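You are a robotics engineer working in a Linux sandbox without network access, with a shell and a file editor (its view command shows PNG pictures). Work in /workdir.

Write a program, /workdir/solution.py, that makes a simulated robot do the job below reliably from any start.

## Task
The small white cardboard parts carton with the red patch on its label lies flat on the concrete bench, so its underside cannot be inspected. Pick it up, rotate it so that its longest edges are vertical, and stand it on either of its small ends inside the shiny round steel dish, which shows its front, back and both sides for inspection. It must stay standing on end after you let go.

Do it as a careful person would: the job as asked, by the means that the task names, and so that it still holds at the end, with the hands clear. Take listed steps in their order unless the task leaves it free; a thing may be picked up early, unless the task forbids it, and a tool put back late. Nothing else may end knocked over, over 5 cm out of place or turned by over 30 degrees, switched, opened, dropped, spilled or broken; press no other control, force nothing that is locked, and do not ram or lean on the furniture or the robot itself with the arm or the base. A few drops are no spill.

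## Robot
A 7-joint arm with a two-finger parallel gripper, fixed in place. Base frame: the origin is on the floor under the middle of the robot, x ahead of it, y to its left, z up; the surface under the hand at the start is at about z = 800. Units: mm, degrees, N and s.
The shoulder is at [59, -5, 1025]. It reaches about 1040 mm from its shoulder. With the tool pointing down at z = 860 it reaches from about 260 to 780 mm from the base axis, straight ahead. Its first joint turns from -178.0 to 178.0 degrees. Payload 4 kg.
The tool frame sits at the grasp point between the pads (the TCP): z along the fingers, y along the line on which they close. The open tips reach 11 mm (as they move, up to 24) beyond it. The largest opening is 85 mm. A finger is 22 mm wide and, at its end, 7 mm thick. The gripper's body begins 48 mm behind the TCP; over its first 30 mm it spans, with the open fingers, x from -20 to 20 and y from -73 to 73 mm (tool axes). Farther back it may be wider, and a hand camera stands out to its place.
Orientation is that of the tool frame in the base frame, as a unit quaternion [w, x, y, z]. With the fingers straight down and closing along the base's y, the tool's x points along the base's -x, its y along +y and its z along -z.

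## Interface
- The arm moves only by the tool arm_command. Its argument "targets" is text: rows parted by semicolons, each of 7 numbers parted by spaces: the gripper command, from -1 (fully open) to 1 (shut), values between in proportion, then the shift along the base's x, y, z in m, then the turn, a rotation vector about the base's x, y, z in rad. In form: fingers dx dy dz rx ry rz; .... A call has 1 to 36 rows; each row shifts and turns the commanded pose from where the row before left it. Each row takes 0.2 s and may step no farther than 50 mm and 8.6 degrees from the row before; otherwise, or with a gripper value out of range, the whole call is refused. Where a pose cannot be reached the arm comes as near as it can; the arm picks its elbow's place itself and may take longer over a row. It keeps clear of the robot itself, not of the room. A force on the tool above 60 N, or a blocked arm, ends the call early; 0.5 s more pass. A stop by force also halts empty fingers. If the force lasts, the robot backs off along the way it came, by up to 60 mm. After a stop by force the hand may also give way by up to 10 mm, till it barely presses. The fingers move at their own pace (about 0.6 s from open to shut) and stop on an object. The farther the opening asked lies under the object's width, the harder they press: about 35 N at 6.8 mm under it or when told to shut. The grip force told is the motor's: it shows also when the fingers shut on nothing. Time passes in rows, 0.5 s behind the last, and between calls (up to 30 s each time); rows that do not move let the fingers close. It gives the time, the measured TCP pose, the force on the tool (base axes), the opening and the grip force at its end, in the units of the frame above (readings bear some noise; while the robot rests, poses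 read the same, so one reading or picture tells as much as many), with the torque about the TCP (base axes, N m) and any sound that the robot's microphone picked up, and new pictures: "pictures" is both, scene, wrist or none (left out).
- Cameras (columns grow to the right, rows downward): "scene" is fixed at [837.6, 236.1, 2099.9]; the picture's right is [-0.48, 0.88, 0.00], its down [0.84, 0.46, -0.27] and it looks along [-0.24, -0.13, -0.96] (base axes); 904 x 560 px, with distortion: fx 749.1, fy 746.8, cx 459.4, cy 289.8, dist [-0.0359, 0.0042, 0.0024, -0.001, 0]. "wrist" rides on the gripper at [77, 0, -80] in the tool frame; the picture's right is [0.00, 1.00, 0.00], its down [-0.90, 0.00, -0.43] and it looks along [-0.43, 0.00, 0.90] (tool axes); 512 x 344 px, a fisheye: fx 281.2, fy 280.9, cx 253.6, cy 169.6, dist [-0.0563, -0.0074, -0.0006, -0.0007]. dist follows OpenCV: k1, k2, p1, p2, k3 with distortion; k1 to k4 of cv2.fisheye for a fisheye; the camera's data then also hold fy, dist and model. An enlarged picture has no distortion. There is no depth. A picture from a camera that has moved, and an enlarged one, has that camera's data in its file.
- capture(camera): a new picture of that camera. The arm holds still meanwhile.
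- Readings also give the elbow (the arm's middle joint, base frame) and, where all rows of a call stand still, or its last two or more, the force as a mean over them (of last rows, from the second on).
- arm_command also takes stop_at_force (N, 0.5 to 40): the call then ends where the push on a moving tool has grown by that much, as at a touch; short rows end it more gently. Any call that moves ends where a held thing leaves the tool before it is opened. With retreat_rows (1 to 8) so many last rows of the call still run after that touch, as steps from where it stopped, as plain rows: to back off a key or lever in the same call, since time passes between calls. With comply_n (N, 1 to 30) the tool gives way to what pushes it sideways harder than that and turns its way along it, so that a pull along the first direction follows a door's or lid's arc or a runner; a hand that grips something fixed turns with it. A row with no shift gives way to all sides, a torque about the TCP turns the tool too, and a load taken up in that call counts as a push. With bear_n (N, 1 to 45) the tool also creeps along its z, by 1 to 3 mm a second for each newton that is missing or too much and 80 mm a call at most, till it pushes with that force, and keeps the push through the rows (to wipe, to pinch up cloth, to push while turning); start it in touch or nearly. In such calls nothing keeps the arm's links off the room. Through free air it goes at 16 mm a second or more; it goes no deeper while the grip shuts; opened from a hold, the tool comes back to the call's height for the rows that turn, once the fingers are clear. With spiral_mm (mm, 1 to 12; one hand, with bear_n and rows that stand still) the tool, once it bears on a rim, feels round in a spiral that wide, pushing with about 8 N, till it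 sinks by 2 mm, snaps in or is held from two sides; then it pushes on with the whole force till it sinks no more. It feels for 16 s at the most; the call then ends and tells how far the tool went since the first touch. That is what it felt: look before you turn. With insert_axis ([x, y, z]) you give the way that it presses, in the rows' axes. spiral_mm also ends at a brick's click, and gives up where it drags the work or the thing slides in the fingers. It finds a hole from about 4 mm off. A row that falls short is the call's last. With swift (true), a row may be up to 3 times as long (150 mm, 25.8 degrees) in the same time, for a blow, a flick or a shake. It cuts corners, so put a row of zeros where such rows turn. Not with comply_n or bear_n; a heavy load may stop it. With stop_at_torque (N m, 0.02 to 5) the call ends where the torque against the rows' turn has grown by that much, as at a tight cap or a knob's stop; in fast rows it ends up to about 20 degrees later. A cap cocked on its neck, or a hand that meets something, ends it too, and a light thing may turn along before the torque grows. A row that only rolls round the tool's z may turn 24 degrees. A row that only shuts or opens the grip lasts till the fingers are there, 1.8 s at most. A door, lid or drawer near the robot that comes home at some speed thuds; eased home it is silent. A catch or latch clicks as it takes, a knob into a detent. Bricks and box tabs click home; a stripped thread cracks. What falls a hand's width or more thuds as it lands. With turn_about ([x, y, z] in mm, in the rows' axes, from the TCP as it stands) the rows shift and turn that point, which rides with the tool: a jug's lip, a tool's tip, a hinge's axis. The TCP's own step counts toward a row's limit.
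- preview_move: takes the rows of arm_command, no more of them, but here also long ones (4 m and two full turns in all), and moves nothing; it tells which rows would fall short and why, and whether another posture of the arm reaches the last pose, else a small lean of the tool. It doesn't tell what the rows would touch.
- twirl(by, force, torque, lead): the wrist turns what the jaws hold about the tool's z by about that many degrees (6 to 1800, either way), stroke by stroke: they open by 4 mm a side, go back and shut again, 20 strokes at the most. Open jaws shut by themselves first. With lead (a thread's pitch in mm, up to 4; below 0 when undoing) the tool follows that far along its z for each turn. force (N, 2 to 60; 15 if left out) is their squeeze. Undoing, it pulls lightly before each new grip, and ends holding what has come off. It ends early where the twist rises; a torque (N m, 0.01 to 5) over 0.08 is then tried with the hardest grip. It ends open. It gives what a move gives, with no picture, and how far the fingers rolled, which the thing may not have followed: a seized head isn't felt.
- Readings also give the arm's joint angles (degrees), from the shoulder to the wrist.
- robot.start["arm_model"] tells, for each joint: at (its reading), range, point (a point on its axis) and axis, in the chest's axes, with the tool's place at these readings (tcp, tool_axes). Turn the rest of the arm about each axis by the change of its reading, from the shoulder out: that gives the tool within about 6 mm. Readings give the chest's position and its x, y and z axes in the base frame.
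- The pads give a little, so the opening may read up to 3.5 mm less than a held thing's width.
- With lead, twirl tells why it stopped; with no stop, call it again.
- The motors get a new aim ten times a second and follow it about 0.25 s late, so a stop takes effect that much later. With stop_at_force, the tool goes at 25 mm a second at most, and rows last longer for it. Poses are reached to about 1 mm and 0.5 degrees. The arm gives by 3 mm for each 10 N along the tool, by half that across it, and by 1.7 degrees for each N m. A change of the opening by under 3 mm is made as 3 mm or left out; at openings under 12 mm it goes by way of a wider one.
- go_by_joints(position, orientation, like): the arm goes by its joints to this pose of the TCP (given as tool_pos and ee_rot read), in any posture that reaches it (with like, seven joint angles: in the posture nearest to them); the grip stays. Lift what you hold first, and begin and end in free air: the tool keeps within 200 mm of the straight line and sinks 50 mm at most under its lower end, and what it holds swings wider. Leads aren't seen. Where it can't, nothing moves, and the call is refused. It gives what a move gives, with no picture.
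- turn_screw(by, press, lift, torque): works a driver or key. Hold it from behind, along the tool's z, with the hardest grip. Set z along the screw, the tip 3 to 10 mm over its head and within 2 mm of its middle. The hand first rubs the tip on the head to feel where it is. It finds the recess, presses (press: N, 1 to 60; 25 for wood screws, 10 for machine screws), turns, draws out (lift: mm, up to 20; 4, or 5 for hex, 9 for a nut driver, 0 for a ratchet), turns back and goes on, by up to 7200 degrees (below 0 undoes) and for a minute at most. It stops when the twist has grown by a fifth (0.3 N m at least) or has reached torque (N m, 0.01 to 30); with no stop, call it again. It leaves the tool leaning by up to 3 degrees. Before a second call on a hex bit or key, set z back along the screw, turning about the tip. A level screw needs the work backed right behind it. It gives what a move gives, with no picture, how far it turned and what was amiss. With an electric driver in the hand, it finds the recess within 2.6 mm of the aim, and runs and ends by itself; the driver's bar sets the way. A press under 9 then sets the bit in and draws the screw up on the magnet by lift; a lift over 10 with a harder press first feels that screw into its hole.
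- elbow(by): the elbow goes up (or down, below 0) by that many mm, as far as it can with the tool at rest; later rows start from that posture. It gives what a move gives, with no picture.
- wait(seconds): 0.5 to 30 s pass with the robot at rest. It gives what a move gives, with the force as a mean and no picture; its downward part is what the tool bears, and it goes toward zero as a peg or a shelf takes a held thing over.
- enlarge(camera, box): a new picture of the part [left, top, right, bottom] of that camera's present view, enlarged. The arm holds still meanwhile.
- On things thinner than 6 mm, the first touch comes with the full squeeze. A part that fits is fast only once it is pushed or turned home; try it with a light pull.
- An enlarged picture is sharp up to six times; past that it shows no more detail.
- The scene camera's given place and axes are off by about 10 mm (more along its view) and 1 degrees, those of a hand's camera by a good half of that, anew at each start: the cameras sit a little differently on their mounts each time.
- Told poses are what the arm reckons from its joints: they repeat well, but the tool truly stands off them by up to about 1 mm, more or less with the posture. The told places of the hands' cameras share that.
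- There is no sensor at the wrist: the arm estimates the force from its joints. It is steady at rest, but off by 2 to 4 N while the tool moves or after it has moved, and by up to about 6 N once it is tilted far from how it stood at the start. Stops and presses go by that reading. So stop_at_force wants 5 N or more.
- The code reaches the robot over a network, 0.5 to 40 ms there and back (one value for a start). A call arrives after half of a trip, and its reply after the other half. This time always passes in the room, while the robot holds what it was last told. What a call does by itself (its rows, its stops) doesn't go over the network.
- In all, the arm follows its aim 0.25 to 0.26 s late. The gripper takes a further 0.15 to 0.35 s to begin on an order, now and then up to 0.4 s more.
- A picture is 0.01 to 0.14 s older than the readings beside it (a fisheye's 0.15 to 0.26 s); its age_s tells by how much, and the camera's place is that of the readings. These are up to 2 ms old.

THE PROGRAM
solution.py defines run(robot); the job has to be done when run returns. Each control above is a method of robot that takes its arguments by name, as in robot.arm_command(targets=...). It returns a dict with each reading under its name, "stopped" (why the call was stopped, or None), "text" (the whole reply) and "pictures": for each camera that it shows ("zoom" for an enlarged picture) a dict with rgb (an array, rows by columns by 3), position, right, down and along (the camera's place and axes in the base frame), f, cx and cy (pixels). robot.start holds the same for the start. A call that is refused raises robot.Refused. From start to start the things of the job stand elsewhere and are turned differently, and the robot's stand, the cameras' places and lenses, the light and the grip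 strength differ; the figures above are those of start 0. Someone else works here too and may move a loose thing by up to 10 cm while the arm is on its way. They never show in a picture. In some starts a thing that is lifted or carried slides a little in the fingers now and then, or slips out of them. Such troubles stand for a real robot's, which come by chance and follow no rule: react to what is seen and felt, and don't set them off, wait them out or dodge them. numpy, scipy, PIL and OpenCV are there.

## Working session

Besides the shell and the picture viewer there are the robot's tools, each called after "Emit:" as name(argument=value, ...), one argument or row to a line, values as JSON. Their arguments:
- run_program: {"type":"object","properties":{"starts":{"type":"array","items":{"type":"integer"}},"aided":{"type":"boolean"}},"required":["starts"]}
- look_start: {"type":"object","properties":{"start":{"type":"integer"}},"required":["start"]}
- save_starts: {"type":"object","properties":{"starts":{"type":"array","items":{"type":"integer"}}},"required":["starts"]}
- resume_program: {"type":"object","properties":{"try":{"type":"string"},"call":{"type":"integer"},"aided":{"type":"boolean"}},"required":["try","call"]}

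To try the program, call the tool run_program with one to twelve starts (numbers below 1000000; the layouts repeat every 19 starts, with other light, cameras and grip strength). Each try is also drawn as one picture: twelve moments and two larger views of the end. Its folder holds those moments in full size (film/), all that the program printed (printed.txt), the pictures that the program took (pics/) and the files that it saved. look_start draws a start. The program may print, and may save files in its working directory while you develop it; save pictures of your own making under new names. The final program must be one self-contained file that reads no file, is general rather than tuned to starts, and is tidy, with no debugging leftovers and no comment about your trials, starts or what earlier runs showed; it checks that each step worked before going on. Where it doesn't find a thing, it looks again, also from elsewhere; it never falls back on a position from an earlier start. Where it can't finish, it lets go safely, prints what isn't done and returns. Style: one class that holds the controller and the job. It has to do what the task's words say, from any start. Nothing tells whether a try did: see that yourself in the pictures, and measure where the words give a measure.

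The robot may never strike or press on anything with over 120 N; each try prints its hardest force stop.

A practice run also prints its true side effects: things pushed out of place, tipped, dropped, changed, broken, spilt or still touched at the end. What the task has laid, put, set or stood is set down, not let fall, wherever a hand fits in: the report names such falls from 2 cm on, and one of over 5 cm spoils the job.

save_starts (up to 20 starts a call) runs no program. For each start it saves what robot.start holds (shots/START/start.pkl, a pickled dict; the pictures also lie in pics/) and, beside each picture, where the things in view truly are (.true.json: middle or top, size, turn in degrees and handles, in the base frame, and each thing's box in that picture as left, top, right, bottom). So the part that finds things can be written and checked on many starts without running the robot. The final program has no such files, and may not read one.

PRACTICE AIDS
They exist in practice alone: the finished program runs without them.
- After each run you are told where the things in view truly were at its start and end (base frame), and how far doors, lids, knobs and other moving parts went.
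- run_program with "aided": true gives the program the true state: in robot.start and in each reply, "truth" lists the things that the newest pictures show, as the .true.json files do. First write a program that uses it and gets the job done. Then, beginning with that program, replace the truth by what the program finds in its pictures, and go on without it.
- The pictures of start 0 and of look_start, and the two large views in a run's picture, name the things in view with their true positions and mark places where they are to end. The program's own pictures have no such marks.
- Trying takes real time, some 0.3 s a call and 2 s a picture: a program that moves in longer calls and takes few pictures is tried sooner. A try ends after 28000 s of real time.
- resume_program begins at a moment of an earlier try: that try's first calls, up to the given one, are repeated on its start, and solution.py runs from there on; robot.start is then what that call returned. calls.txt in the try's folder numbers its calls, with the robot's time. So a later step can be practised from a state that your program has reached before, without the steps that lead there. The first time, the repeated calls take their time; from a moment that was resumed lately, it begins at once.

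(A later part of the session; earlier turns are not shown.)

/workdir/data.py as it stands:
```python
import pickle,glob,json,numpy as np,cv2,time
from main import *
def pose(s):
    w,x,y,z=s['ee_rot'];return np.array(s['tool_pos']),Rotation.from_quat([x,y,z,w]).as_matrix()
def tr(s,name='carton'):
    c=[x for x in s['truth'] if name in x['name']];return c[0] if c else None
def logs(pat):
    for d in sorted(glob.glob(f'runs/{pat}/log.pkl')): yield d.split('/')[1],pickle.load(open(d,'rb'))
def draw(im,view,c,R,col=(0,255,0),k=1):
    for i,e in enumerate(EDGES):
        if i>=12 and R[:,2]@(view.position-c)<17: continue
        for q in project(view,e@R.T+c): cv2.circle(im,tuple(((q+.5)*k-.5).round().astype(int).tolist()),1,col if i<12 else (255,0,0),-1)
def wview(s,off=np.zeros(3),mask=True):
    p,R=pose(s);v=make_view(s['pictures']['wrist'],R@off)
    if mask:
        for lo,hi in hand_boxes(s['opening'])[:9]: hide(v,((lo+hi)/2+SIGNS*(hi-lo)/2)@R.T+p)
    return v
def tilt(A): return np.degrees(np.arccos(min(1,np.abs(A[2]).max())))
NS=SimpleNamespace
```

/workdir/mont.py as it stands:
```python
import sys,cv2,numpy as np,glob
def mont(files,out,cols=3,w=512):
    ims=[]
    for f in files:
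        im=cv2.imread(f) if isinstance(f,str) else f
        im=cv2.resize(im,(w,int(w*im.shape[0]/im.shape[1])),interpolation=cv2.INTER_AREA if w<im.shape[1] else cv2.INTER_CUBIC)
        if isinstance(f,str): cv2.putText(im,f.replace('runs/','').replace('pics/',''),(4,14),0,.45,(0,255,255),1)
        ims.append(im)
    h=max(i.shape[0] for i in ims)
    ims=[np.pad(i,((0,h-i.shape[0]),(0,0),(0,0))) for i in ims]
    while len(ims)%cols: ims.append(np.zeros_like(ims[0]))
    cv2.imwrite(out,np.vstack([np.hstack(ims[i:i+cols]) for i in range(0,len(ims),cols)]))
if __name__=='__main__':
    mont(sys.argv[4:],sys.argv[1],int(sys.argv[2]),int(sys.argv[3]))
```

Emit:
run_program(
  starts=[13,15,40,41,42,43,44,45,46,47,48,49],
  aided=true,
)

```text
start 13: the program ran to its end; ended at 48 s after 26 calls; force stops 0; side effects: none; picture: runs/010_start13/film.png
truly, at the start (base frame, mm): white parts carton middle [791.0, 327.0, 817.0], turned -39.0 degrees; parts dish top [704.0, -276.0, 814.0], turned 93.0 degrees
truly, at the end (base frame, mm): white parts carton middle [701.0, -278.0, 864.0], turned 96.0 degrees; parts dish top [704.0, -276.0, 814.0], turned 93.0 degrees; steel parts dish middle [704.0, -276.0, 821.0], turned 93.0 degrees
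Done: the carton stands on end in the dish.

start 15: the program ran to its end; ended at 52 s after 30 calls; force stops 0; side effects: none; picture: runs/010_start15/film.png
truly, at the start (base frame, mm): white parts carton middle [461.0, 218.0, 817.0], turned 55.0 degrees; parts dish top [754.0, -233.0, 814.0], turned 31.0 degrees
truly, at the end (base frame, mm): white parts carton middle [748.0, -235.0, 864.0], turned 40.0 degrees; parts dish top [754.0, -233.0, 814.0], turned 31.0 degrees; steel parts dish middle [754.0, -233.0, 821.0], turned 31.0 degrees; paint brush middle [1030.0, -260.0, 808.0], turned 5.0 degrees
Done: the carton stands on end in the dish.

start 40: the program ran to its end; ended at 71 s after 53 calls; force stops 0; side effects: none; picture: runs/010_start40/film.png
truly, at the start (base frame, mm): white parts carton middle [688.0, 74.0, 817.0], turned -121.0 degrees; parts dish top [702.0, -127.0, 814.0], turned -128.0 degrees
truly, at the end (base frame, mm): white parts carton middle [700.0, -126.0, 864.0], turned 80.0 degrees; parts dish top [702.0, -127.0, 814.0], turned -128.0 degrees; steel parts dish middle [702.0, -127.0, 821.0], turned -128.0 degrees
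Setback: the carton is not in the fingers.
Done: the carton stands on end in the dish.

start 41: the program ran to its end; ended at 55 s after 33 calls; force stops 0; side effects: none; picture: runs/010_start41/film.png
truly, at the start (base frame, mm): white parts carton middle [660.0, 2.0, 817.0], turned 57.0 degrees; parts dish top [548.0, -335.0, 814.0], turned 8.0 degrees; steel parts dish middle [548.0, -335.0, 821.0], turned 8.0 degrees; paint brush middle [390.0, -530.0, 808.0], turned -85.0 degrees; scouring pad middle [530.0, -570.0, 805.0]
truly, at the end (base frame, mm): white parts carton middle [546.0, -337.0, 864.0], turned 33.0 degrees; parts dish top [548.0, -335.0, 814.0], turned 8.0 degrees; steel parts dish middle [548.0, -335.0, 821.0], turned 8.0 degrees; paint brush middle [390.0, -530.0, 808.0], turned -85.0 degrees; scouring pad middle [530.0, -570.0, 805.0]; petrol bottle middle [879.0, -382.0, 843.0], turned 59.0 degrees; wire brush middle [650.0, -650.0, 820.0], turned -98.0 degrees
Done: the carton stands on end in the dish.

start 42: the program ran to its end; ended at 66 s after 40 calls; force stops 0; side effects: none; picture: runs/010_start42/film.png
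truly, at the start (base frame, mm): white parts carton middle [759.0, 219.0, 817.0], turned 60.0 degrees; parts dish top [893.0, -50.0, 814.0], turned -90.0 degrees
truly, at the end (base frame, mm): white parts carton middle [890.0, -53.0, 864.0], turned -27.0 degrees; parts dish top [893.0, -50.0, 814.0], turned -90.0 degrees; steel parts dish middle [893.0, -50.0, 821.0], turned -90.0 degrees; petrol bottle middle [982.0, 229.0, 843.0], turned 149.0 degrees; scouring pad middle [1170.0, -120.0, 805.0]; paint brush middle [1130.0, -260.0, 808.0], turned 5.0 degrees
Done: the carton stands on end in the dish.

start 43: the program ran to its end; ended at 66 s after 41 calls; force stops 0; side effects: none; picture: runs/010_start43/film.png
truly, at the start (base frame, mm): white parts carton middle [680.0, 48.0, 817.0], turned 169.0 degrees; parts dish top [695.0, -325.0, 814.0], turned 125.0 degrees
truly, at the end (base frame, mm): white parts carton middle [692.0, -325.0, 864.0], turned -18.0 degrees; parts dish top [695.0, -325.0, 814.0], turned 125.0 degrees; steel parts dish middle [695.0, -325.0, 821.0], turned 125.0 degrees
Setback: the carton is not in the fingers.
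Done: the carton stands on end in the dish.

start 44: the program ran to its end; ended at 46 s after 26 calls; force stops 0; side effects: none; picture: runs/010_start44/film.png
truly, at the start (base frame, mm): white parts carton middle [545.0, 170.0, 817.0], turned -42.0 degrees; parts dish top [702.0, -170.0, 814.0], turned 85.0 degrees; steel parts dish middle [702.0, -170.0, 821.0], turned 85.0 degrees
truly, at the end (base frame, mm): white parts carton middle [702.0, -172.0, 864.0], turned 69.0 degrees; parts dish top [702.0, -170.0, 814.0], turned 85.0 degrees; steel parts dish middle [702.0, -170.0, 821.0], turned 85.0 degrees
Done: the carton stands on end in the dish.

start 45: the program ran to its end; ended at 49 s after 33 calls; force stops 0; side effects: none; picture: runs/010_start45/film.png
truly, at the start (base frame, mm): white parts carton middle [573.0, 312.0, 817.0], turned 26.0 degrees; parts dish top [626.0, -32.0, 814.0], turned -78.0 degrees
truly, at the end (base frame, mm): white parts carton middle [625.0, -34.0, 864.0], turned -51.0 degrees; parts dish top [626.0, -32.0, 814.0], turned -78.0 degrees; steel parts dish middle [626.0, -32.0, 821.0], turned -78.0 degrees
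Done: the carton stands on end in the dish.

start 46: the program ran to its end; ended at 45 s after 26 calls; force stops 0; side effects: none; picture: runs/010_start46/film.png
truly, at the start (base frame, mm): white parts carton middle [689.0, 80.0, 817.0], turned -176.0 degrees; parts dish top [748.0, -262.0, 814.0], turned 84.0 degrees
truly, at the end (base frame, mm): white parts carton middle [746.0, -262.0, 864.0], turned -91.0 degrees; parts dish top [748.0, -262.0, 814.0], turned 84.0 degrees; steel parts dish middle [748.0, -262.0, 821.0], turned 84.0 degrees
Done: the carton stands on end in the dish.

start 47: the program ran to its end; ended at 51 s after 29 calls; force stops 0; side effects: none; picture: runs/010_start47/film.png
truly, at the start (base frame, mm): white parts carton middle [660.0, 13.0, 817.0], turned 141.0 degrees; parts dish top [641.0, -272.0, 814.0], turned -93.0 degrees; steel parts dish middle [641.0, -272.0, 821.0], turned -93.0 degrees
truly, at the end (base frame, mm): white parts carton middle [638.0, -272.0, 864.0], turned 120.0 degrees; parts dish top [641.0, -272.0, 814.0], turned -93.0 degrees; steel parts dish middle [641.0, -272.0, 821.0], turned -93.0 degrees
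Done: the carton stands on end in the dish.

start 48: the program ran to its end; ended at 84 s after 54 calls; force stops 0; side effects: none; picture: runs/010_start48/film.png
truly, at the start (base frame, mm): white parts carton middle [662.0, 51.0, 817.0], turned 151.0 degrees; parts dish top [662.0, -313.0, 814.0], turned 20.0 degrees; steel parts dish middle [662.0, -313.0, 821.0], turned 20.0 degrees
truly, at the end (base frame, mm): white parts carton middle [660.0, -311.0, 864.0], turned -157.0 degrees; parts dish top [662.0, -313.0, 814.0], turned 20.0 degrees; steel parts dish middle [662.0, -313.0, 821.0], turned 20.0 degrees
Setback: the carton is not in the fingers.
Done: the carton stands on end in the dish.

start 49: the program ran to its end; ended at 40 s after 26 calls; force stops 0; side effects: none; picture: runs/010_start49/film.png
truly, at the start (base frame, mm): white parts carton middle [648.0, 232.0, 817.0], turned 94.0 degrees; parts dish top [585.0, -136.0, 814.0], turned 70.0 degrees
truly, at the end (base frame, mm): white parts carton middle [584.0, -136.0, 864.0], turned 80.0 degrees; parts dish top [585.0, -136.0, 814.0], turned 70.0 degrees; steel parts dish middle [585.0, -136.0, 821.0], turned 70.0 degrees
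Done: the carton stands on end in the dish.
```

```bash
cd /workdir && wc -l main.py dev.py && cat main.py
```

```text
  911 main.py
   63 dev.py
  974 total
"""Picks up the parts carton and stands it on a small end in the steel dish.

The carton is gripped at a slant to its long axis, so that the hand is clear of the bench both
while the carton lies and while it stands. Things are found by fitting their edges to pictures.
Lengths are in mm and angles in degrees; the columns of an "axes" matrix are a body's own axes.
"""
import itertools
from types import SimpleNamespace

import cv2
import numpy as np
from scipy.spatial.transform import Rotation

X, Y, UP = np.eye(3)
SIGNS = np.array(list(itertools.product((-1.0, 1.0), repeat=3)))

BENCH = 800.0
WORK_MIDDLE, WORK_SPAN = np.array([700.0, 0.0, BENCH]), 480
HALF = np.array([50.0, 30.0, 17.5])     # the carton's half length, width and thickness
PATCH = (-15.0, 25.0, -30.0, 0.0)       # the red patch on the label: x from, x to, y from, y to
RIM_RADIUS, RIM_Z = 73.0, BENCH + 42
FLOOR_RADIUS, FLOOR_Z = 60.0, BENCH + 14

OPEN, SHUT, FULL_OPENING = -1, 1, 85.0
WRIST_LENGTH = 309.5                    # from the middle of the wrist to the TCP
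REACH = (280.0, 724.0)                  # from the shoulder to the middle of the wrist
CAMERA_PLACE, CAMERA_AXIS = np.array([77.0, 0, -80]), np.array([-0.43, 0, 0.9])

CARTON_SEEN, CARTON_SURE, DISH_SEEN = 0.42, 0.68, 0.5     # qualities of fits
HOVER, CLOSE_LOOK, LIFT, CARRY, OVER_DISH = 160.0, 60.0, 120.0, 55.0, 45.0
ATTEMPTS = 10


# Geometry

def turn(vector):
    return Rotation.from_rotvec(vector, degrees=True).as_matrix()


def turn_vector(axes):
    return Rotation.from_matrix(axes).as_rotvec(degrees=True)


def unit(vector):
    return vector / (np.linalg.norm(vector) + 1e-9)


def heading(azimuth):
    return turn(azimuth * UP) @ X


def azimuth_of(vector):
    return np.degrees(np.arctan2(vector[1], vector[0]))


def level_distance(a, b):
    return np.linalg.norm((a - b)[..., :2], axis=-1)


def tool_axes(x, z):
    return np.column_stack([x, np.cross(z, x), z])


def pose_gap(a, b):
    """Distance and angle between two poses, each given as (position, axes)."""
    return np.linalg.norm(a[0] - b[0]), np.linalg.norm(turn_vector(a[1] @ b[1].T))


def swing_between(a, b):
    """The least turn that takes the direction a to b."""
    normal = np.cross(a, b)
    return unit(normal) * np.degrees(np.arctan2(np.linalg.norm(normal), a @ b))


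def squared(axes):
    """The axes, tipped so that the one nearest to the vertical is vertical."""
    upward = axes[:, np.abs(axes[2]).argmax()]
    return turn(swing_between(upward * np.sign(upward[2]), UP)) @ axes


def path(start, end, stride=40.0, long_way=False):
    """Poses on a straight line, along which the tool's z swings evenly and the tool rolls about it."""
    (p0, r0), (p1, r1) = start, end
    swing = swing_between(r0[:, 2], r1[:, 2])
    roll = turn_vector((turn(swing) @ r0).T @ r1)[2]
    if long_way:
        roll -= np.copysign(360, roll)
    count = 1 + int(max(np.linalg.norm(p1 - p0) / stride, np.hypot(np.linalg.norm(swing), roll) / 7.5))
    return [(p0 + t * (p1 - p0), turn(t * swing) @ r0 @ turn(t * roll * UP)) for t in np.linspace(0, 1, count + 1)]


def rows_of(poses, grip):
    steps = [np.r_[grip, (p1 - p0) / 1000, np.radians(turn_vector(r1 @ r0.T))]
             for (p0, r0), (p1, r1) in zip(poses, poses[1:])]
    return ';'.join(' '.join(f'{value:.6f}' for value in step) for step in steps)


def corners(carton):
    return carton.centre + SIGNS * HALF @ carton.axes.T


def hand_boxes(opening):
    """The hand as boxes (low corner, high corner) in the tool frame. The first nine show to its camera."""
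    h = opening / 2
    tip = 11 + 57 * (np.sqrt(1 - (h / 57 - 0.087) ** 2) - 0.755)
    finger = [((-11, h, tip - 38), (11, h + 8, tip)),
              ((-11, h + 6, tip - 40), (11, h + 14, tip - 9)),
              ((-19, h + 1, tip - 62), (19, h + 31, tip - 37)),
              ((-20, h - 12, -78), (20, h + 31, tip - 58))]
    boxes = finger + [((a[0], -b[1], a[2]), (b[0], -a[1], b[2])) for a, b in finger]
    boxes += [((-20, -30, -78), (20, 30, -50)), ((-38, -42, -145), (38, 42, -72)),
              ((-62, -18, -115), (-38, 18, -77)), ((62, -15, -108), (98, 15, -72)),
              ((38, -46, -170), (85, 46, -138)), ((-47, -47, -310), (47, 47, -145))]
    return np.array(boxes, float)


def hand_points(*openings):
    """Points along the edges of the hand's boxes."""
    boxes = np.concatenate([hand_boxes(opening) for opening in openings])
    grid = np.array([p for p in itertools.product(np.linspace(0, 1, 5), repeat=3) if sum(v in (0, 1) for v in p) > 1])
    return (boxes[:, :1] + grid * (boxes[:, 1:] - boxes[:, :1])).reshape(-1, 3)


def clearance(points, dish):
    """The least room between these points and the bench or the dish, when they come from above."""
    radius, z = level_distance(points, dish.centre), points[:, 2]
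    inner_wall = np.interp(z, (FLOOR_Z, RIM_Z), (FLOOR_RADIUS, RIM_RADIUS - 3))
    inside = np.minimum(inner_wall - radius, z - FLOOR_Z)
    return np.minimum(z - BENCH, np.maximum.reduce([z - RIM_Z, radius - RIM_RADIUS - 3, inside])).min()


def standing_pose(held, dish, azimuth):
    """The tool pose, facing this azimuth, at which a carton held thus (tool frame) stands in the dish."""
    down = held.axes[:, 0] * np.sign(held.axes[2, 0])
    ahead = unit(UP - down * down[2])
    axes = tool_axes(heading(azimuth), -UP) @ tool_axes(ahead, down).T
    return dish.centre + HALF[0] * UP - axes @ held.centre, axes


def stands_in(carton, dish):
    return abs(carton.axes[2, 0]) > 0.99 and level_distance(corners(carton), dish.centre).max() < RIM_RADIUS


# Pictures

def make_view(picture, shift=0.0):
    """A camera with its picture as whiteness and redness, and a mask of where the view is clear."""
    rgb = np.log(picture['rgb'].astype(np.float32) + 12)
    view = SimpleNamespace(
        position=picture['position'] + shift, fisheye=picture['model'] == 'fisheye',
        axes=np.array([picture['right'], picture['down'], picture['along']]),
        fx=picture['f'], fy=picture['fy'], cx=picture['cx'], cy=picture['cy'],
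        dist=[float(k) for k in picture['dist']],
        tones=np.dstack([rgb.min(2), rgb[..., 0] - rgb[..., 1]]),
        clear=np.zeros(rgb.shape[:2], np.float32), slopes={}, lines={})
    view.clear[2:-2, 2:-2] = 1
    if view.fisheye:
        rows, columns = np.indices(view.clear.shape)
        view.clear[np.hypot(columns - view.cx, rows - view.cy) > 0.96 * view.fx] = 0
    return view


def project(view, points):
    local = ((points - view.position) @ view.axes.T).astype(np.float32)
    x, y, z = local[..., 0], local[..., 1], local[..., 2]
    k = view.dist
    if view.fisheye:
        r = np.hypot(x, y) + 1e-6
        t = np.minimum(np.arctan2(r, z), 1.45)
        s = t * t
        gain = t * (1 + s * (k[0] + s * (k[1] + s * (k[2] + s * k[3])))) / r
        x, y = x * gain, y * gain
    else:
        z = np.maximum(z, 1)
        x, y = x / z, y / z
        s = np.minimum(x * x + y * y, 1.5)
        gain = 1 + s * (k[0] + s * (k[1] + s * k[4]))
        x, y = (x * gain + 2 * k[2] * x * y + k[3] * (s + 2 * x * x),
                y * gain + 2 * k[3] * x * y + k[2] * (s + 2 * y * y))
    return np.stack([view.cx + view.fx * x, view.cy + view.fy * y], -1).astype(np.float32)


def sample(image, pixels):
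    values = cv2.remap(image, pixels.reshape(len(pixels), -1, 2), None, cv2.INTER_LINEAR)
    return values.reshape(pixels.shape[:-1] + image.shape[2:])


def hide(view, points):
    """Marks the part of the picture that the convex body with these corners covers."""
    a, b = np.triu_indices(len(points), 1)
    share = np.linspace(0, 1, 5)[:, None, None]
    points = (points[a] * share + points[b] * (1 - share)).reshape(-1, 3)
    hull = cv2.convexHull(project(view, points).round().astype(np.int32))
    cv2.fillConvexPoly(view.clear, hull, 0)
    cv2.polylines(view.clear, [hull], True, 0, 6)


def slopes(tones, blur):
    """Gradients of whiteness and redness, scaled so that any clear edge has a length near 1."""
    smooth = cv2.GaussianBlur(tones, (0, 0), blur)
    gx, gy = (cv2.Sobel(smooth, cv2.CV_32F, *d) * (blur / 8) for d in ((1, 0), (0, 1)))
    size = 2 * int(1.5 * blur + 0.5) + 1
    scale = cv2.dilate(np.hypot(gx, gy), np.ones((size, size))) + np.float32([0.012, 0.025])
    gx, gy = gx / scale, gy / scale
    return np.dstack([gx[..., 0], gy[..., 0], gx[..., 1], gy[..., 1]])


def view_slopes(view, blur):
    if blur not in view.slopes:
        view.slopes[blur] = slopes(view.tones, blur)
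    return view.slopes[blur]


def view_lines(view, blur):
    """Edge directions as doubled angles, which don't depend on which side is brighter."""
    if blur not in view.lines:
        gx, gy = np.moveaxis(view_slopes(view, 1)[..., :2], -1, 0)
        lines = cv2.GaussianBlur(np.dstack([gx * gx - gy * gy, 2 * gx * gy]), (0, 0), blur)
        view.lines[blur] = lines / np.sqrt(np.sum(lines ** 2, -1, keepdims=True) + 0.15 ** 2)
    return view.lines[blur]


def trace(view, curves):
    """Pixels, unit normals and spacings of curves given as points (..., samples, 3)."""
    pixels = project(view, curves)
    along = np.gradient(pixels, axis=-2)
    spacing = np.hypot(along[..., 0], along[..., 1]) + 1e-6
    return pixels, along[..., ::-1] * np.float32([1, -1]) / spacing[..., None], spacing


def segments(pairs):
    share = np.linspace(0.06, 0.94, 12)[:, None]
    return np.array([np.array(a) * (1 - share) + np.array(b) * share for a, b in pairs])


def square_grid(middle, span, step):
    offsets = np.arange(-span, span + 1, step)
    return np.dstack(np.meshgrid(offsets, offsets)) + middle[:2]


def in_work_area(places):
    distance = np.hypot(places[..., 0], places[..., 1])
    return (distance > 380) & (distance < 1040)


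def in_batches(score, *arrays):
    return np.concatenate([score(*(a[i:i + 2000] for a in arrays)) for i in range(0, len(arrays[0]), 2000)])


def climb(score, start, spread, blurs=(4, 2, 1), crowd=160):
    """Maximises score(trials, blur) by a shrinking random search, from blurred to sharp."""
    random = np.random.default_rng(0)
    best, cover = np.array(start, float), np.diag(np.square(spread, dtype=float))
    for blur in np.repeat(blurs, 5):
        trials = random.multivariate_normal(best, cover, crowd)
        trials[0] = best
        elite = trials[np.argsort(-score(trials, int(blur)))[:crowd // 10]]
        cover = 0.25 * cover + 0.75 * (elite - best).T @ (elite - best) / len(elite)
        best = elite[:4].mean(0)
    return best, float(score(best[None], blurs[-1])[0])


def camera_shift(view, position, axes):
    """How far the hand camera sits off its told place (tool frame), judged by the open pads' edges."""
    pad = np.array([[(7.7, 42.4, 10.6), (-6.7, 42.4, 10.6)],
                    [(-9.7, 42.4, 6.6), (-9.7, 42.4, -21.4)],
                    [(9.7, 45.1, -21.4), (9.7, 45.1, 9.6)]])
    edges = segments(np.vstack([pad, pad[:, ::-1] * [1, -1, 1]]))

    def score(shifts, blur):
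        pixels, normals, _ = trace(view, (edges - shifts[:, None, None]) @ axes.T + position)
        return -np.sum(sample(view_slopes(view, blur), pixels)[..., :2] * normals, -1).mean((1, 2))

    shifts = np.array(list(itertools.product(range(-16, 17, 2), range(-18, 19, 2), range(-24, 25, 3))), float)
    return climb(score, shifts[score(shifts, 2).argmax()], (1.5, 1.5, 2), blurs=(2, 1))


# Finding the dish

def dish_score(view, places, blur):
    """How well dishes at these places (x, y) agree with the picture, by their rims and floors."""
    ring = turn(np.arange(0, 360, 6)[:, None] * UP) @ X
    centres = np.insert(places, 2, 0, axis=1)[:, None]
    rim, floor = centres + RIM_RADIUS * ring + RIM_Z * UP, centres + FLOOR_RADIUS * ring + FLOOR_Z * UP
    pixels, normals, _ = trace(view, np.stack([rim, floor], 1))
    lines = sample(view_lines(view, blur), pixels)
    nx, ny = normals[..., 0], normals[..., 1]
    match = lines[..., 0] * (nx * nx - ny * ny) + lines[..., 1] * 2 * nx * ny
    weight = sample(view.clear, pixels)
    at_rim = floor + (view.position - floor) * (RIM_Z - FLOOR_Z) / (view.position[2] - FLOOR_Z)
    weight[:, 1] *= 0.7 * (level_distance(at_rim, centres) < RIM_RADIUS - 3)
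    return np.sum(match * weight, (1, 2)) / np.maximum(weight.sum((1, 2)), 50)


def find_dish(view, middle, span):
    grid = square_grid(middle, span, 4)
    places = grid[in_work_area(grid)]
    guess = places[in_batches(lambda part: dish_score(view, part, 2), places).argmax()]
    place, quality = climb(lambda trials, blur: dish_score(view, trials, blur), guess, (3, 3), (2, 1), 60)
    return SimpleNamespace(centre=np.append(place, FLOOR_Z), quality=quality)


# Finding the carton

def carton_model():
    """Edges (twelve of the box, four of the patch), the faces that they border, and blank spots."""
    pairs, borders = [], []
    for a, b in itertools.combinations(SIGNS, 2):
        same = np.flatnonzero(a == b)
        if len(same) == 2:
            pairs.append((a * HALF, b * HALF))
            borders.append([i + 3 * (a[i] > 0) for i in same])
    x0, x1, y0, y1 = PATCH
    ring = [(x0, y0, HALF[2]), (x1, y0, HALF[2]), (x1, y1, HALF[2]), (x0, y1, HALF[2])]
    pairs += zip(ring, ring[1:] + ring[:1])
    grid = list(itertools.product((-0.75, -0.25, 0.25, 0.75), repeat=2))
    spots = np.array([np.insert(grid, face % 3, 1 if face > 2 else -1, axis=1) * HALF for face in range(6)])
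    spots[5, :, :2] = list(itertools.product((-42, -24, 6, 38), (-24, -18, -12, -6)))
    return segments(pairs), np.array(borders), spots


EDGES, BORDERS, SPOTS = carton_model()
LABEL_UP, LABEL_DOWN, ON_SIDE, ON_END = np.eye(3), turn(180 * X), turn(90 * X), turn(90 * Y)
FLIPS = np.array([np.eye(3), turn(180 * X), turn(180 * Y), turn(180 * UP)])
SLIDING = np.diag([5.0, 5, 0, 0, 0, 4])[[0, 1, 5]]
LEANING = np.diag([6.0, 6, 0, 12, 12, 5])[[0, 1, 3, 4, 5]]


def carton_score(view, centres, turns, blur):
    """How well cartons at these poses agree with the picture: about 0.25 by chance, 0.7 when right."""
    def placed(points):
        return (points.reshape(-1, 3) @ turns.transpose(0, 2, 1) + centres[:, None]).reshape(-1, *points.shape)

    eye = np.einsum('nji,nj->ni', turns, view.position - centres)
    facing = np.hstack([-eye - HALF, eye - HALF]) / np.linalg.norm(eye, axis=1, keepdims=True)
    shown = np.clip(facing / 0.08, 0, 1)
    first, second = shown[:, BORDERS[:, 0]], shown[:, BORDERS[:, 1]]
    weight = np.hstack([np.maximum(first, second) - 0.6 * np.minimum(first, second),
                        np.repeat(1.5 * shown[:, 5:], 4, 1)])
    pixels, normals, spacing = trace(view, placed(EDGES))
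    found, clear = sample(view_slopes(view, blur), pixels), sample(view.clear, pixels)
    across = np.concatenate([found[:, :12, :, :2], found[:, 12:, :, 2:]], 1)
    across = (np.sum(across * normals, -1) * clear).reshape(-1, 16, 3, 4).mean(-1)
    across[:, :12] = np.abs(across[:, :12])
    match = across.mean(-1) + 0.4 * (1 - clear.mean(-1))
< truncated lines 350-608 >
...ORK_SPAN

    def locate_dish(self):
        for view, middle, span in self.views():
            dish = find_dish(view, middle, span)
            if dish.quality > DISH_SEEN:
                self.dish = dish
                return
        raise LookupError('the dish was not found')

    def refresh_dish(self, view, span=150):
        dish = find_dish(view, self.dish.centre, span)
        if dish.quality > DISH_SEEN:
            self.dish = dish
        return dish.quality > DISH_SEEN

    def measure_carton(self, middle):
        """Looks for the carton from here and, unless that leaves no doubt, also from a step aside."""
        views = [self.wrist_view()]
        if level_distance(self.dish.centre, middle) < 280:
            self.refresh_dish(views[0])
        carton = find_carton(views, middle, 170, self.dish)
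        if carton.quality < CARTON_SURE:
            here = position, axes = self.pose()
            aside = np.cross(UP, unit(axes[:, 2] * [1, 1, 0]))
            aside *= -np.sign(aside @ self.wrist_offset(*here))
            self.follow(path(here, self.within_reach(position + 80 * aside, axes)))
            views.append(self.wrist_view())
            self.move(*here)
            carton = find_carton(views, middle, 170, self.dish)
        return carton if carton.quality > CARTON_SEEN else None

    def see_held(self, view):
        """Measures how the carton sits in the fingers, where it may have slid, and masks it in the view."""
        position, axes = self.pose()
        x, y, z = axes.T
        expected, turned = position + axes @ self.held.centre, axes @ self.grasp.held.axes
        slides = square_grid(np.zeros(2), 54, 2).reshape(-1, 2) @ [x, z]
        scores = agreement([view], expected + slides, np.tile(turned, (len(slides), 1, 1)), 3)
        slide = slides[np.argmax(scores - 0.001 * np.linalg.norm(slides, axis=1))]
        freedom = np.array([np.r_[2 * x, 0, 0, 0], np.r_[2 * z, 0, 0, 0], np.r_[y, 0, 0, 0], np.r_[0, 0, 0, 1.7 * y]])
        fit = fit_carton([view], SimpleNamespace(centre=expected + slide, axes=turned), freedom)
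        if fit.quality < 0.36 or np.any(np.abs((position - fit.centre) @ fit.axes) > HALF + [-5, 3, 3]):
            raise RuntimeError('the carton does not sit well in the fingers')
        self.held = SimpleNamespace(centre=(fit.centre - position) @ axes, axes=axes.T @ fit.axes)
        hide(view, corners(fit))

    # Picking up

    def grasps(self, carton, present_axes):
        """Slanted grips that have room here and at the dish, best first, in the carton's own frame."""
        options = []
        outward = heading(azimuth_of(carton.centre - self.shoulder))
        for across, end, side, slant, camera in itertools.product(
                (1, 2), (1, -1), (1, -1), (25, 32, 39, 45, 50, 55, 62), (1, -1)):
            foot, face = end * X, side * np.eye(3)[3 - across]
            cos, sin = np.cos(np.radians(slant)), np.sin(np.radians(slant))
            relative = tool_axes(camera * (sin * foot + cos * face), cos * foot - sin * face)
            square = carton.axes @ relative
            if square[2, 2] > -0.55 or square[2, 0] < -0.3 or abs(square[2, 1]) > 0.5:
                continue
            width = 2 * HALF[across]
            hand = hand_points(FULL_OPENING, width)
            least_back = max(HALF[0] * cos + HALF[3 - across] * sin - 36, 0)
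            for back, along in itertools.product((0, 4, 8), (0, 12, 24)):
                offset = -(least_back + back) * relative[:, 2] - along * foot
                held = SimpleNamespace(centre=-offset @ relative, axes=relative.T)
                position, axes = standing_pose(held, self.dish, 0)
                if clearance(position + hand @ axes.T, self.dish) < 10:
                    continue
                position = carton.centre + carton.axes @ offset
                for skew in (0, 10, -10, 20, -20):
                    axes = turn(skew * UP) @ square
                    points = position + hand @ axes.T
                    room = clearance(points, self.dish)
                    margin = clearance(points + 10 * UP, self.dish)
                    cost = (abs(slant - 45) + 2 * abs(skew) + 1.5 * back + along + 3 * max(0, 12 - margin)
                            + 5 * across - 25 * outward @ axes[:, 2] - 3 * present_axes[:, 2] @ axes[:, 2]
                            + self.reach_cost(position, axes))
                    if room > 2 and cost < np.inf:
                        options.append(SimpleNamespace(
                            offset=offset, axes=carton.axes.T @ axes, held=held, width=width, cost=cost))
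        return sorted(options, key=lambda grasp: grasp.cost)

    @staticmethod
    def grasp_pose(carton, grasp, above=0.0):
        return carton.centre + carton.axes @ grasp.offset + above * UP, carton.axes @ grasp.axes

    def choose_grasp(self, carton, barred):
        """The best grip whose orientation isn't barred, or None."""
        here = self.pose()
        for grasp in self.grasps(carton, here[1]):
            if all(pose_gap(self.grasp_pose(carton, grasp), pose)[1] > 9 for pose in barred):
                return grasp
        return None

    def hover_pose(self, carton, grasp):
        position, axes = self.grasp_pose(carton, grasp, HOVER)
        return self.viewpoint(carton.centre, axes, position[2])

    def confirm(self, carton, least_quality):
        """The carton's refined pose, or None if it is no longer there."""
        fit = fit_carton([self.wrist_view()], carton, SLIDING / 2, self.dish)
        distance, angle = pose_gap((fit.centre, fit.axes), (carton.centre, carton.axes))
        return fit if fit.quality > least_quality and distance < 9 and angle < 7 else None

    def lower_around(self, carton, grasp):
        """Brings the open fingers down beside the carton. Returns it as seen there, or None if it is gone."""
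        self.move(*self.grasp_pose(carton, grasp, CLOSE_LOOK))
        carton = self.confirm(carton, max(0.4, carton.quality - 0.25))
        if carton is None:
            return None
        self.move(*self.grasp_pose(carton, grasp, CLOSE_LOOK - 10))
        self.move(*self.grasp_pose(carton, grasp), stop_at_force=10)
        return self.confirm(carton, 0.35)

    def take(self, carton):
        """Goes to the carton, follows it if it is moved, and grips it. False if it isn't seen there."""
        barred, measured = [], False
        for _ in range(12):
            grasp = self.choose_grasp(carton, barred)
            hover = self.hover_pose(carton, grasp) if grasp else self.lookout(carton.centre)
            distance, angle = pose_gap(self.pose(), hover)
            if not measured or distance > 60 or angle > 25:
                try:
                    self.travel(*hover)
                except self.robot.Refused:
                    barred.append(hover)
                    continue
                carton = self.measure_carton(carton.centre)
                if carton is None:
                    return False
                if self.set_in_dish and stands_in(carton, self.dish):
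                    return True
                self.last_place, measured = carton.centre, True
            elif grasp is None:
                raise RuntimeError('there is no room or reach to grip the carton')
            elif not self.can_follow([self.pose(), self.grasp_pose(carton, grasp, CLOSE_LOOK),
                                      self.grasp_pose(carton, grasp)]):
                barred.append(hover)
            elif seen := self.lower_around(carton, grasp):
                self.close_on(seen, grasp)
                return True
            else:
                measured = False
        raise RuntimeError('the fingers could not be brought around the carton')

    def close_on(self, carton, grasp):
        self.grasp, self.set_in_dish = grasp, False
        self.pick_pose = position, axes = self.pose()
        self.set_grip(SHUT)
        if abs(self.state['opening'] - grasp.width) > 5:
            raise RuntimeError('the fingers did not close flat on the carton')
        self.held = SimpleNamespace(centre=(carton.centre - position) @ axes * [1, 0, 1], axes=grasp.held.axes)
        self.check_hold()

    def lift(self):
        self.rise(max(self.pose()[0][2] + CARRY, BENCH + LIFT))
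        self.see_held(self.wrist_view())

    # Standing it in the dish

    def over_dish(self, azimuth, above, short=0.0):
        position, axes = standing_pose(self.held, self.dish, azimuth)
        return position + above * UP - short * heading(azimuth), axes

    def carry_path(self, goal, long_way):
        """A path that keeps the hand and the carton over the dish's rim, and bows in when far out."""
        poses = path(self.pose(), goal, 30, long_way)
        body = np.vstack([corners(self.held), hand_points(self.grasp.width)])
        middle = (poses[0][0] + goal[0]) / 2 * [1, 1, 0]
        bow = unit(middle) * np.clip(np.linalg.norm(middle) - 700, 0, min(60, level_distance(poses[0][0], goal[0]) / 4))
        for t, (position, axes) in zip(np.linspace(0, 1, len(poses))[1:], poses[1:]):
            position -= 4 * t * (1 - t) * bow
            position[2] = max(position[2], FLOOR_Z + CARRY - (body @ axes[2]).min())
        return poses

    def carry_to_dish(self):
        """Turns the carton upright on the way to just before the dish. Returns the hand's azimuth."""
        outward = azimuth_of(self.dish.centre - self.shoulder)
        azimuths = [outward + offset for offset in (25, -25, 35, -35, 10, -10, 50, -50, 70, -70)]
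        azimuths.sort(key=lambda azimuth: self.reach_cost(*self.over_dish(azimuth, 0, 35))
                      + self.reach_cost(*self.over_dish(azimuth, 0)))
        for azimuth, long_way in itertools.product(azimuths, (False, True)):
            goal = self.over_dish(azimuth, CARRY, 35)
            poses = self.carry_path(goal, long_way)
            if len(poses) < 40 and self.can_follow(poses + path(goal, self.over_dish(azimuth, -10))[1:]):
                self.follow(poses)
                self.check_arrival(poses[-1])
                return azimuth
        self.rise(BENCH + 240)
        self.swing_to(*self.over_dish(azimuths[0], 170, 35))
        self.move(*self.over_dish(azimuths[0], CARRY, 35))
        return azimuths[0]

    def sight_dish(self, azimuth):
        """Finds the dish past the held carton, backing away for a better view if need be."""
        for short, above in ((0, 0), (90, 65), (160, 100)):
            if short:
                self.move(*self.within_reach(*self.over_dish(azimuth, above, short)))
            view = self.wrist_view()
            self.see_held(view)
            if self.refresh_dish(view):
                return
        self.dish = None
        raise RuntimeError('the dish is not where it was')

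    def set_down(self, azimuth):
        """Lowers the carton till it touches, and checks by the height that this is the dish's floor."""
        for _ in range(5):
            self.sight_dish(azimuth)
            position, axes = self.over_dish(azimuth, OVER_DISH)
            shift = level_distance(position, self.pose()[0])
            self.move(position, axes)
            if shift > 15:
                self.sight_dish(azimuth)
                if level_distance(self.over_dish(azimuth, 0)[0], position) > 15:
                    continue
            aim = self.over_dish(azimuth, OVER_DISH)
            near, under = self.over_dish(azimuth, 10), self.over_dish(azimuth, -12)
            self.move(*aim)
            touched = self.follow(path(aim, near, 5) + path(near, under, 1.5)[1:], stop_at_force=7)
            if touched and abs(self.pose()[0][2] - self.over_dish(azimuth, 0)[0][2]) < 8:
                return
            self.move(*aim)
        raise RuntimeError('the carton did not come to rest on the floor of the dish')

    def let_go(self):
        """Opens the fingers and backs them away. Returns where the carton was left."""
        position, axes = self.pose()
        carton = SimpleNamespace(centre=position + axes @ self.held.centre, axes=axes @ self.held.axes)
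        self.held, self.last_place = None, carton.centre
        self.set_grip(OPEN)
        self.follow(path(self.pose(), (self.pose()[0] - 90 * axes[:, 2], axes), 15))
        return carton

    def left_standing(self, carton):
        view = self.wrist_view()
        carton.axes = squared(carton.axes)
        carton = fit_carton([view], carton, SLIDING / 2, self.dish)
        hide(view, corners(carton))
        return carton.quality > 0.38 and self.refresh_dish(view, 20) and stands_in(carton, self.dish)

    # The job

    def attempt(self):
        """One go at the job from wherever the carton is now. True when it is seen standing in the dish."""
        if self.dish is None:
            self.locate_dish()
        for view, middle, span in self.views(self.last_place):
            guess = find_carton([view], middle, span, self.dish)
            if guess.quality > 0.36 and self.take(guess):
                break
        else:
            raise LookupError('the carton was not found')
        if not self.held:
            return True
        self.lift()
        self.set_down(self.carry_to_dish())
        carton = self.let_go()
        self.set_in_dish = True
        return self.left_standing(carton)

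    def put_back(self):
        """Sets the held carton down where it was taken, or else under the hand."""
        position, axes = self.pick_pose
        try:
            if level_distance(self.pose()[0], position) > 25 or pose_gap(self.pose(), self.pick_pose)[1] > 5:
                self.travel(*self.within_reach(position + HOVER * UP, axes))
            self.move(np.append(position[:2], self.pose()[0][2]), axes)
        except self.setbacks:
            position, axes = self.pose()
        if self.held:
            self.follow(path(self.pose(), (np.append(position[:2], BENCH), axes), 3), stop_at_force=7)
            self.let_go()

    def clear_hand(self):
        """Leaves the hand empty, open and well above the bench."""
        try:
            if self.held:
                self.put_back()
        except self.setbacks as problem:
            print(f'While setting the carton back: {problem}.')
        self.held = None
        if self.state['opening'] > 20:
            self.set_grip(OPEN)
        self.rise(BENCH + 200)
        self.set_grip(OPEN)

    def run(self):
        outcome = 'Not done: the carton was not seen standing on end in the dish.'
        for _ in range(ATTEMPTS):
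            try:
                if self.attempt():
                    outcome = 'Done: the carton stands on end in the dish.'
                    break
            except self.setbacks as problem:
                print(f'Setback: {problem}.')
            except LookupError as problem:
                print(f'Giving up: {problem}.')
                break
            finally:
                self.clear_hand()
        print(outcome)


def run(robot):
    CartonJob(robot).run()
```

```bash
cd /workdir && cat dev.py ed.py sh2.py && ls runs | tail -30
```

```text
# ---------------- development wrapper
import pickle, time as _time
LOG = []
_job = [None]
def _truth(name='carton'):
    t = [x for x in _job[0].state.get('truth', []) if name in x['name']]
    return t[0] if t else None
def _desc(c):
    if c is None: return 'None'
    t = _truth()
    e = f" err{np.round(c.centre - t['centre']).astype(int).tolist()}" if t else ''
    return f"{np.round(c.centre).astype(int).tolist()} q{getattr(c, 'quality', 0):.2f} tilt{np.degrees(np.arccos(min(1, np.abs(c.axes[2]).max()))):.0f} up{np.abs(c.axes[2]).argmax()}{e}"
_f = open('dev.txt', 'w')
def say(*a):
    print(f"{_job[0].state['time_s']:.0f}", *a, file=_f, flush=True)
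_fc, _fd = find_carton, find_dish
def find_carton(views, *a):
    r = _fc(views, *a); say('find', 'W'*len(views) if views[0].fisheye else 'S', _desc(r)); return r
def find_dish(view, *a):
    r = _fd(view, *a); t = _truth('parts dish')
    say('dish', 'W' if view.fisheye else 'S', r.centre[:2].round(), f'q{r.quality:.2f}', t and 'top' in t and (r.centre - t['top'])[:2].round()); return r
_fit = fit_carton
def fit_carton(view, carton, freedom, dish=None, **k):
    import sys
    r = _fit(view, carton, freedom, dish, **k); who = sys._getframe(1).f_code.co_name
    if who in ('confirm', 'see_held', 'left_standing'):
        d, a = pose_gap((r.centre, r.axes), (carton.centre, carton.axes)); say(who, _desc(r), f'moved {d:.1f} {a:.1f}')
    return r
class Dev(CartonJob):
    def picture(self, camera):
        p = super().picture(camera); LOG.append((camera, self.state)); return p
    def follow(self, poses, **o):
        try: r = super().follow(poses, **o)
        finally:
            if self.state['stopped']: say('STOP', self.state['stopped'][:60], self.state['tool_pos'], self.state['wrist_force'], self.state['opening'])
        return r
    def swing_to(self, p, a):
        try: super().swing_to(p, a)
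        except self.robot.Refused as e: say('REFUSED', p.round(), str(e)[:100]); raise
        say('swing', p.round(), np.round(self.state['joint angles']))
    def can_follow(self, poses):
        r = super().can_follow(poses)
        if not r: say('preview no', len(poses))
        return r
    def close_on(self, c, g):
        z = self.pose()[1][:, 2]
        try: super().close_on(c, g)
        finally: say('grip', self.state['opening'], self.state['grip_force'], f'cost {g.cost:.0f} el {np.degrees(np.arcsin(-z[2])):.0f} az {azimuth_of(z):.0f} skew {pose_gap((0*X, g.axes), (0*X, g.held.axes.T))[1]:.0f}', np.round(self.state['joint angles']))
    def carry_to_dish(self):
        r = super().carry_to_dish(); say('carried az', round(r - azimuth_of(self.dish.centre - self.shoulder)), np.round(self.state['joint angles'])); return r
    def let_go(self):
        p, a = self.pose(); say('let go; foot z', (corners(SimpleNamespace(centre=p + a @ self.held.centre, axes=a @ self.held.axes))[:, 2].min()).round(1), self.state['wrist_force']); return super().let_go()
    def attempt(self):
        try: return super().attempt()
        except self.setbacks as e: say('SETBACK', e); raise
#EXTRA
def run(robot):
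    _job[0] = job = Dev(robot)
    try: job.run()
    finally:
        say('END'); pickle.dump(LOG, open('log.pkl', 'wb'))
s=open('main.py').read()
def rep(a,b):
    global s
    assert s.count(a)==1,(s.count(a),a)
    s=s.replace(a,b)
def between(a,b,new):
    global s
    assert s.count(a)==1,(s.count(a),a)
    i=s.index(a);j=s.index(b,i);s=s[:i]+new+s[j:]
def save(): open('main.py','w').write(s)
import sys
from data import *
from mont import mont
def view_log(d):
    L=pickle.load(open(f'runs/{d}/log.pkl','rb'));sh=[]
    for cam,s in L:
        if cam=='wrist':
            if s['opening']>83:
                b,q=camera_shift(make_view(s['pictures']['wrist']),*pose(s))
                if q>.7: sh.append(b)
            yield s,wview(s,np.median(sh or [np.zeros(3)],axis=0)),cam
        else: yield s,make_view(s['pictures']['scene']),cam
if __name__=='__main__':
    ims=[]
    for a in sys.argv[3:]:
        d,ts=a.split(':');ts=[float(t) for t in ts.split(',')]
        L=pickle.load(open(f'runs/{d}/log.pkl','rb'))
        for t in ts:
            cam,s=min(L,key=lambda x:abs(x[1]['time_s']-t));im=s['pictures'][cam]['rgb'][...,::-1].copy()
            cv2.putText(im,f"{d} {s['time_s']:.0f}",(4,16),0,.55,(0,255,255),2);ims.append(im)
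    mont(ims,'pics/m.png',int(sys.argv[1]),int(sys.argv[2]))
005_start21
005_start22
005_start24
005_start25
005_start26
005_start27
005_start28
005_start29
005_start30
005_start33
005_start34
006_start24
006_start27
006_start3
006_start33
009_start0
009_start13
009_start15
010_start13
010_start15
010_start40
010_start41
010_start42
010_start43
010_start44
010_start45
010_start46
010_start47
010_start48
010_start49
```

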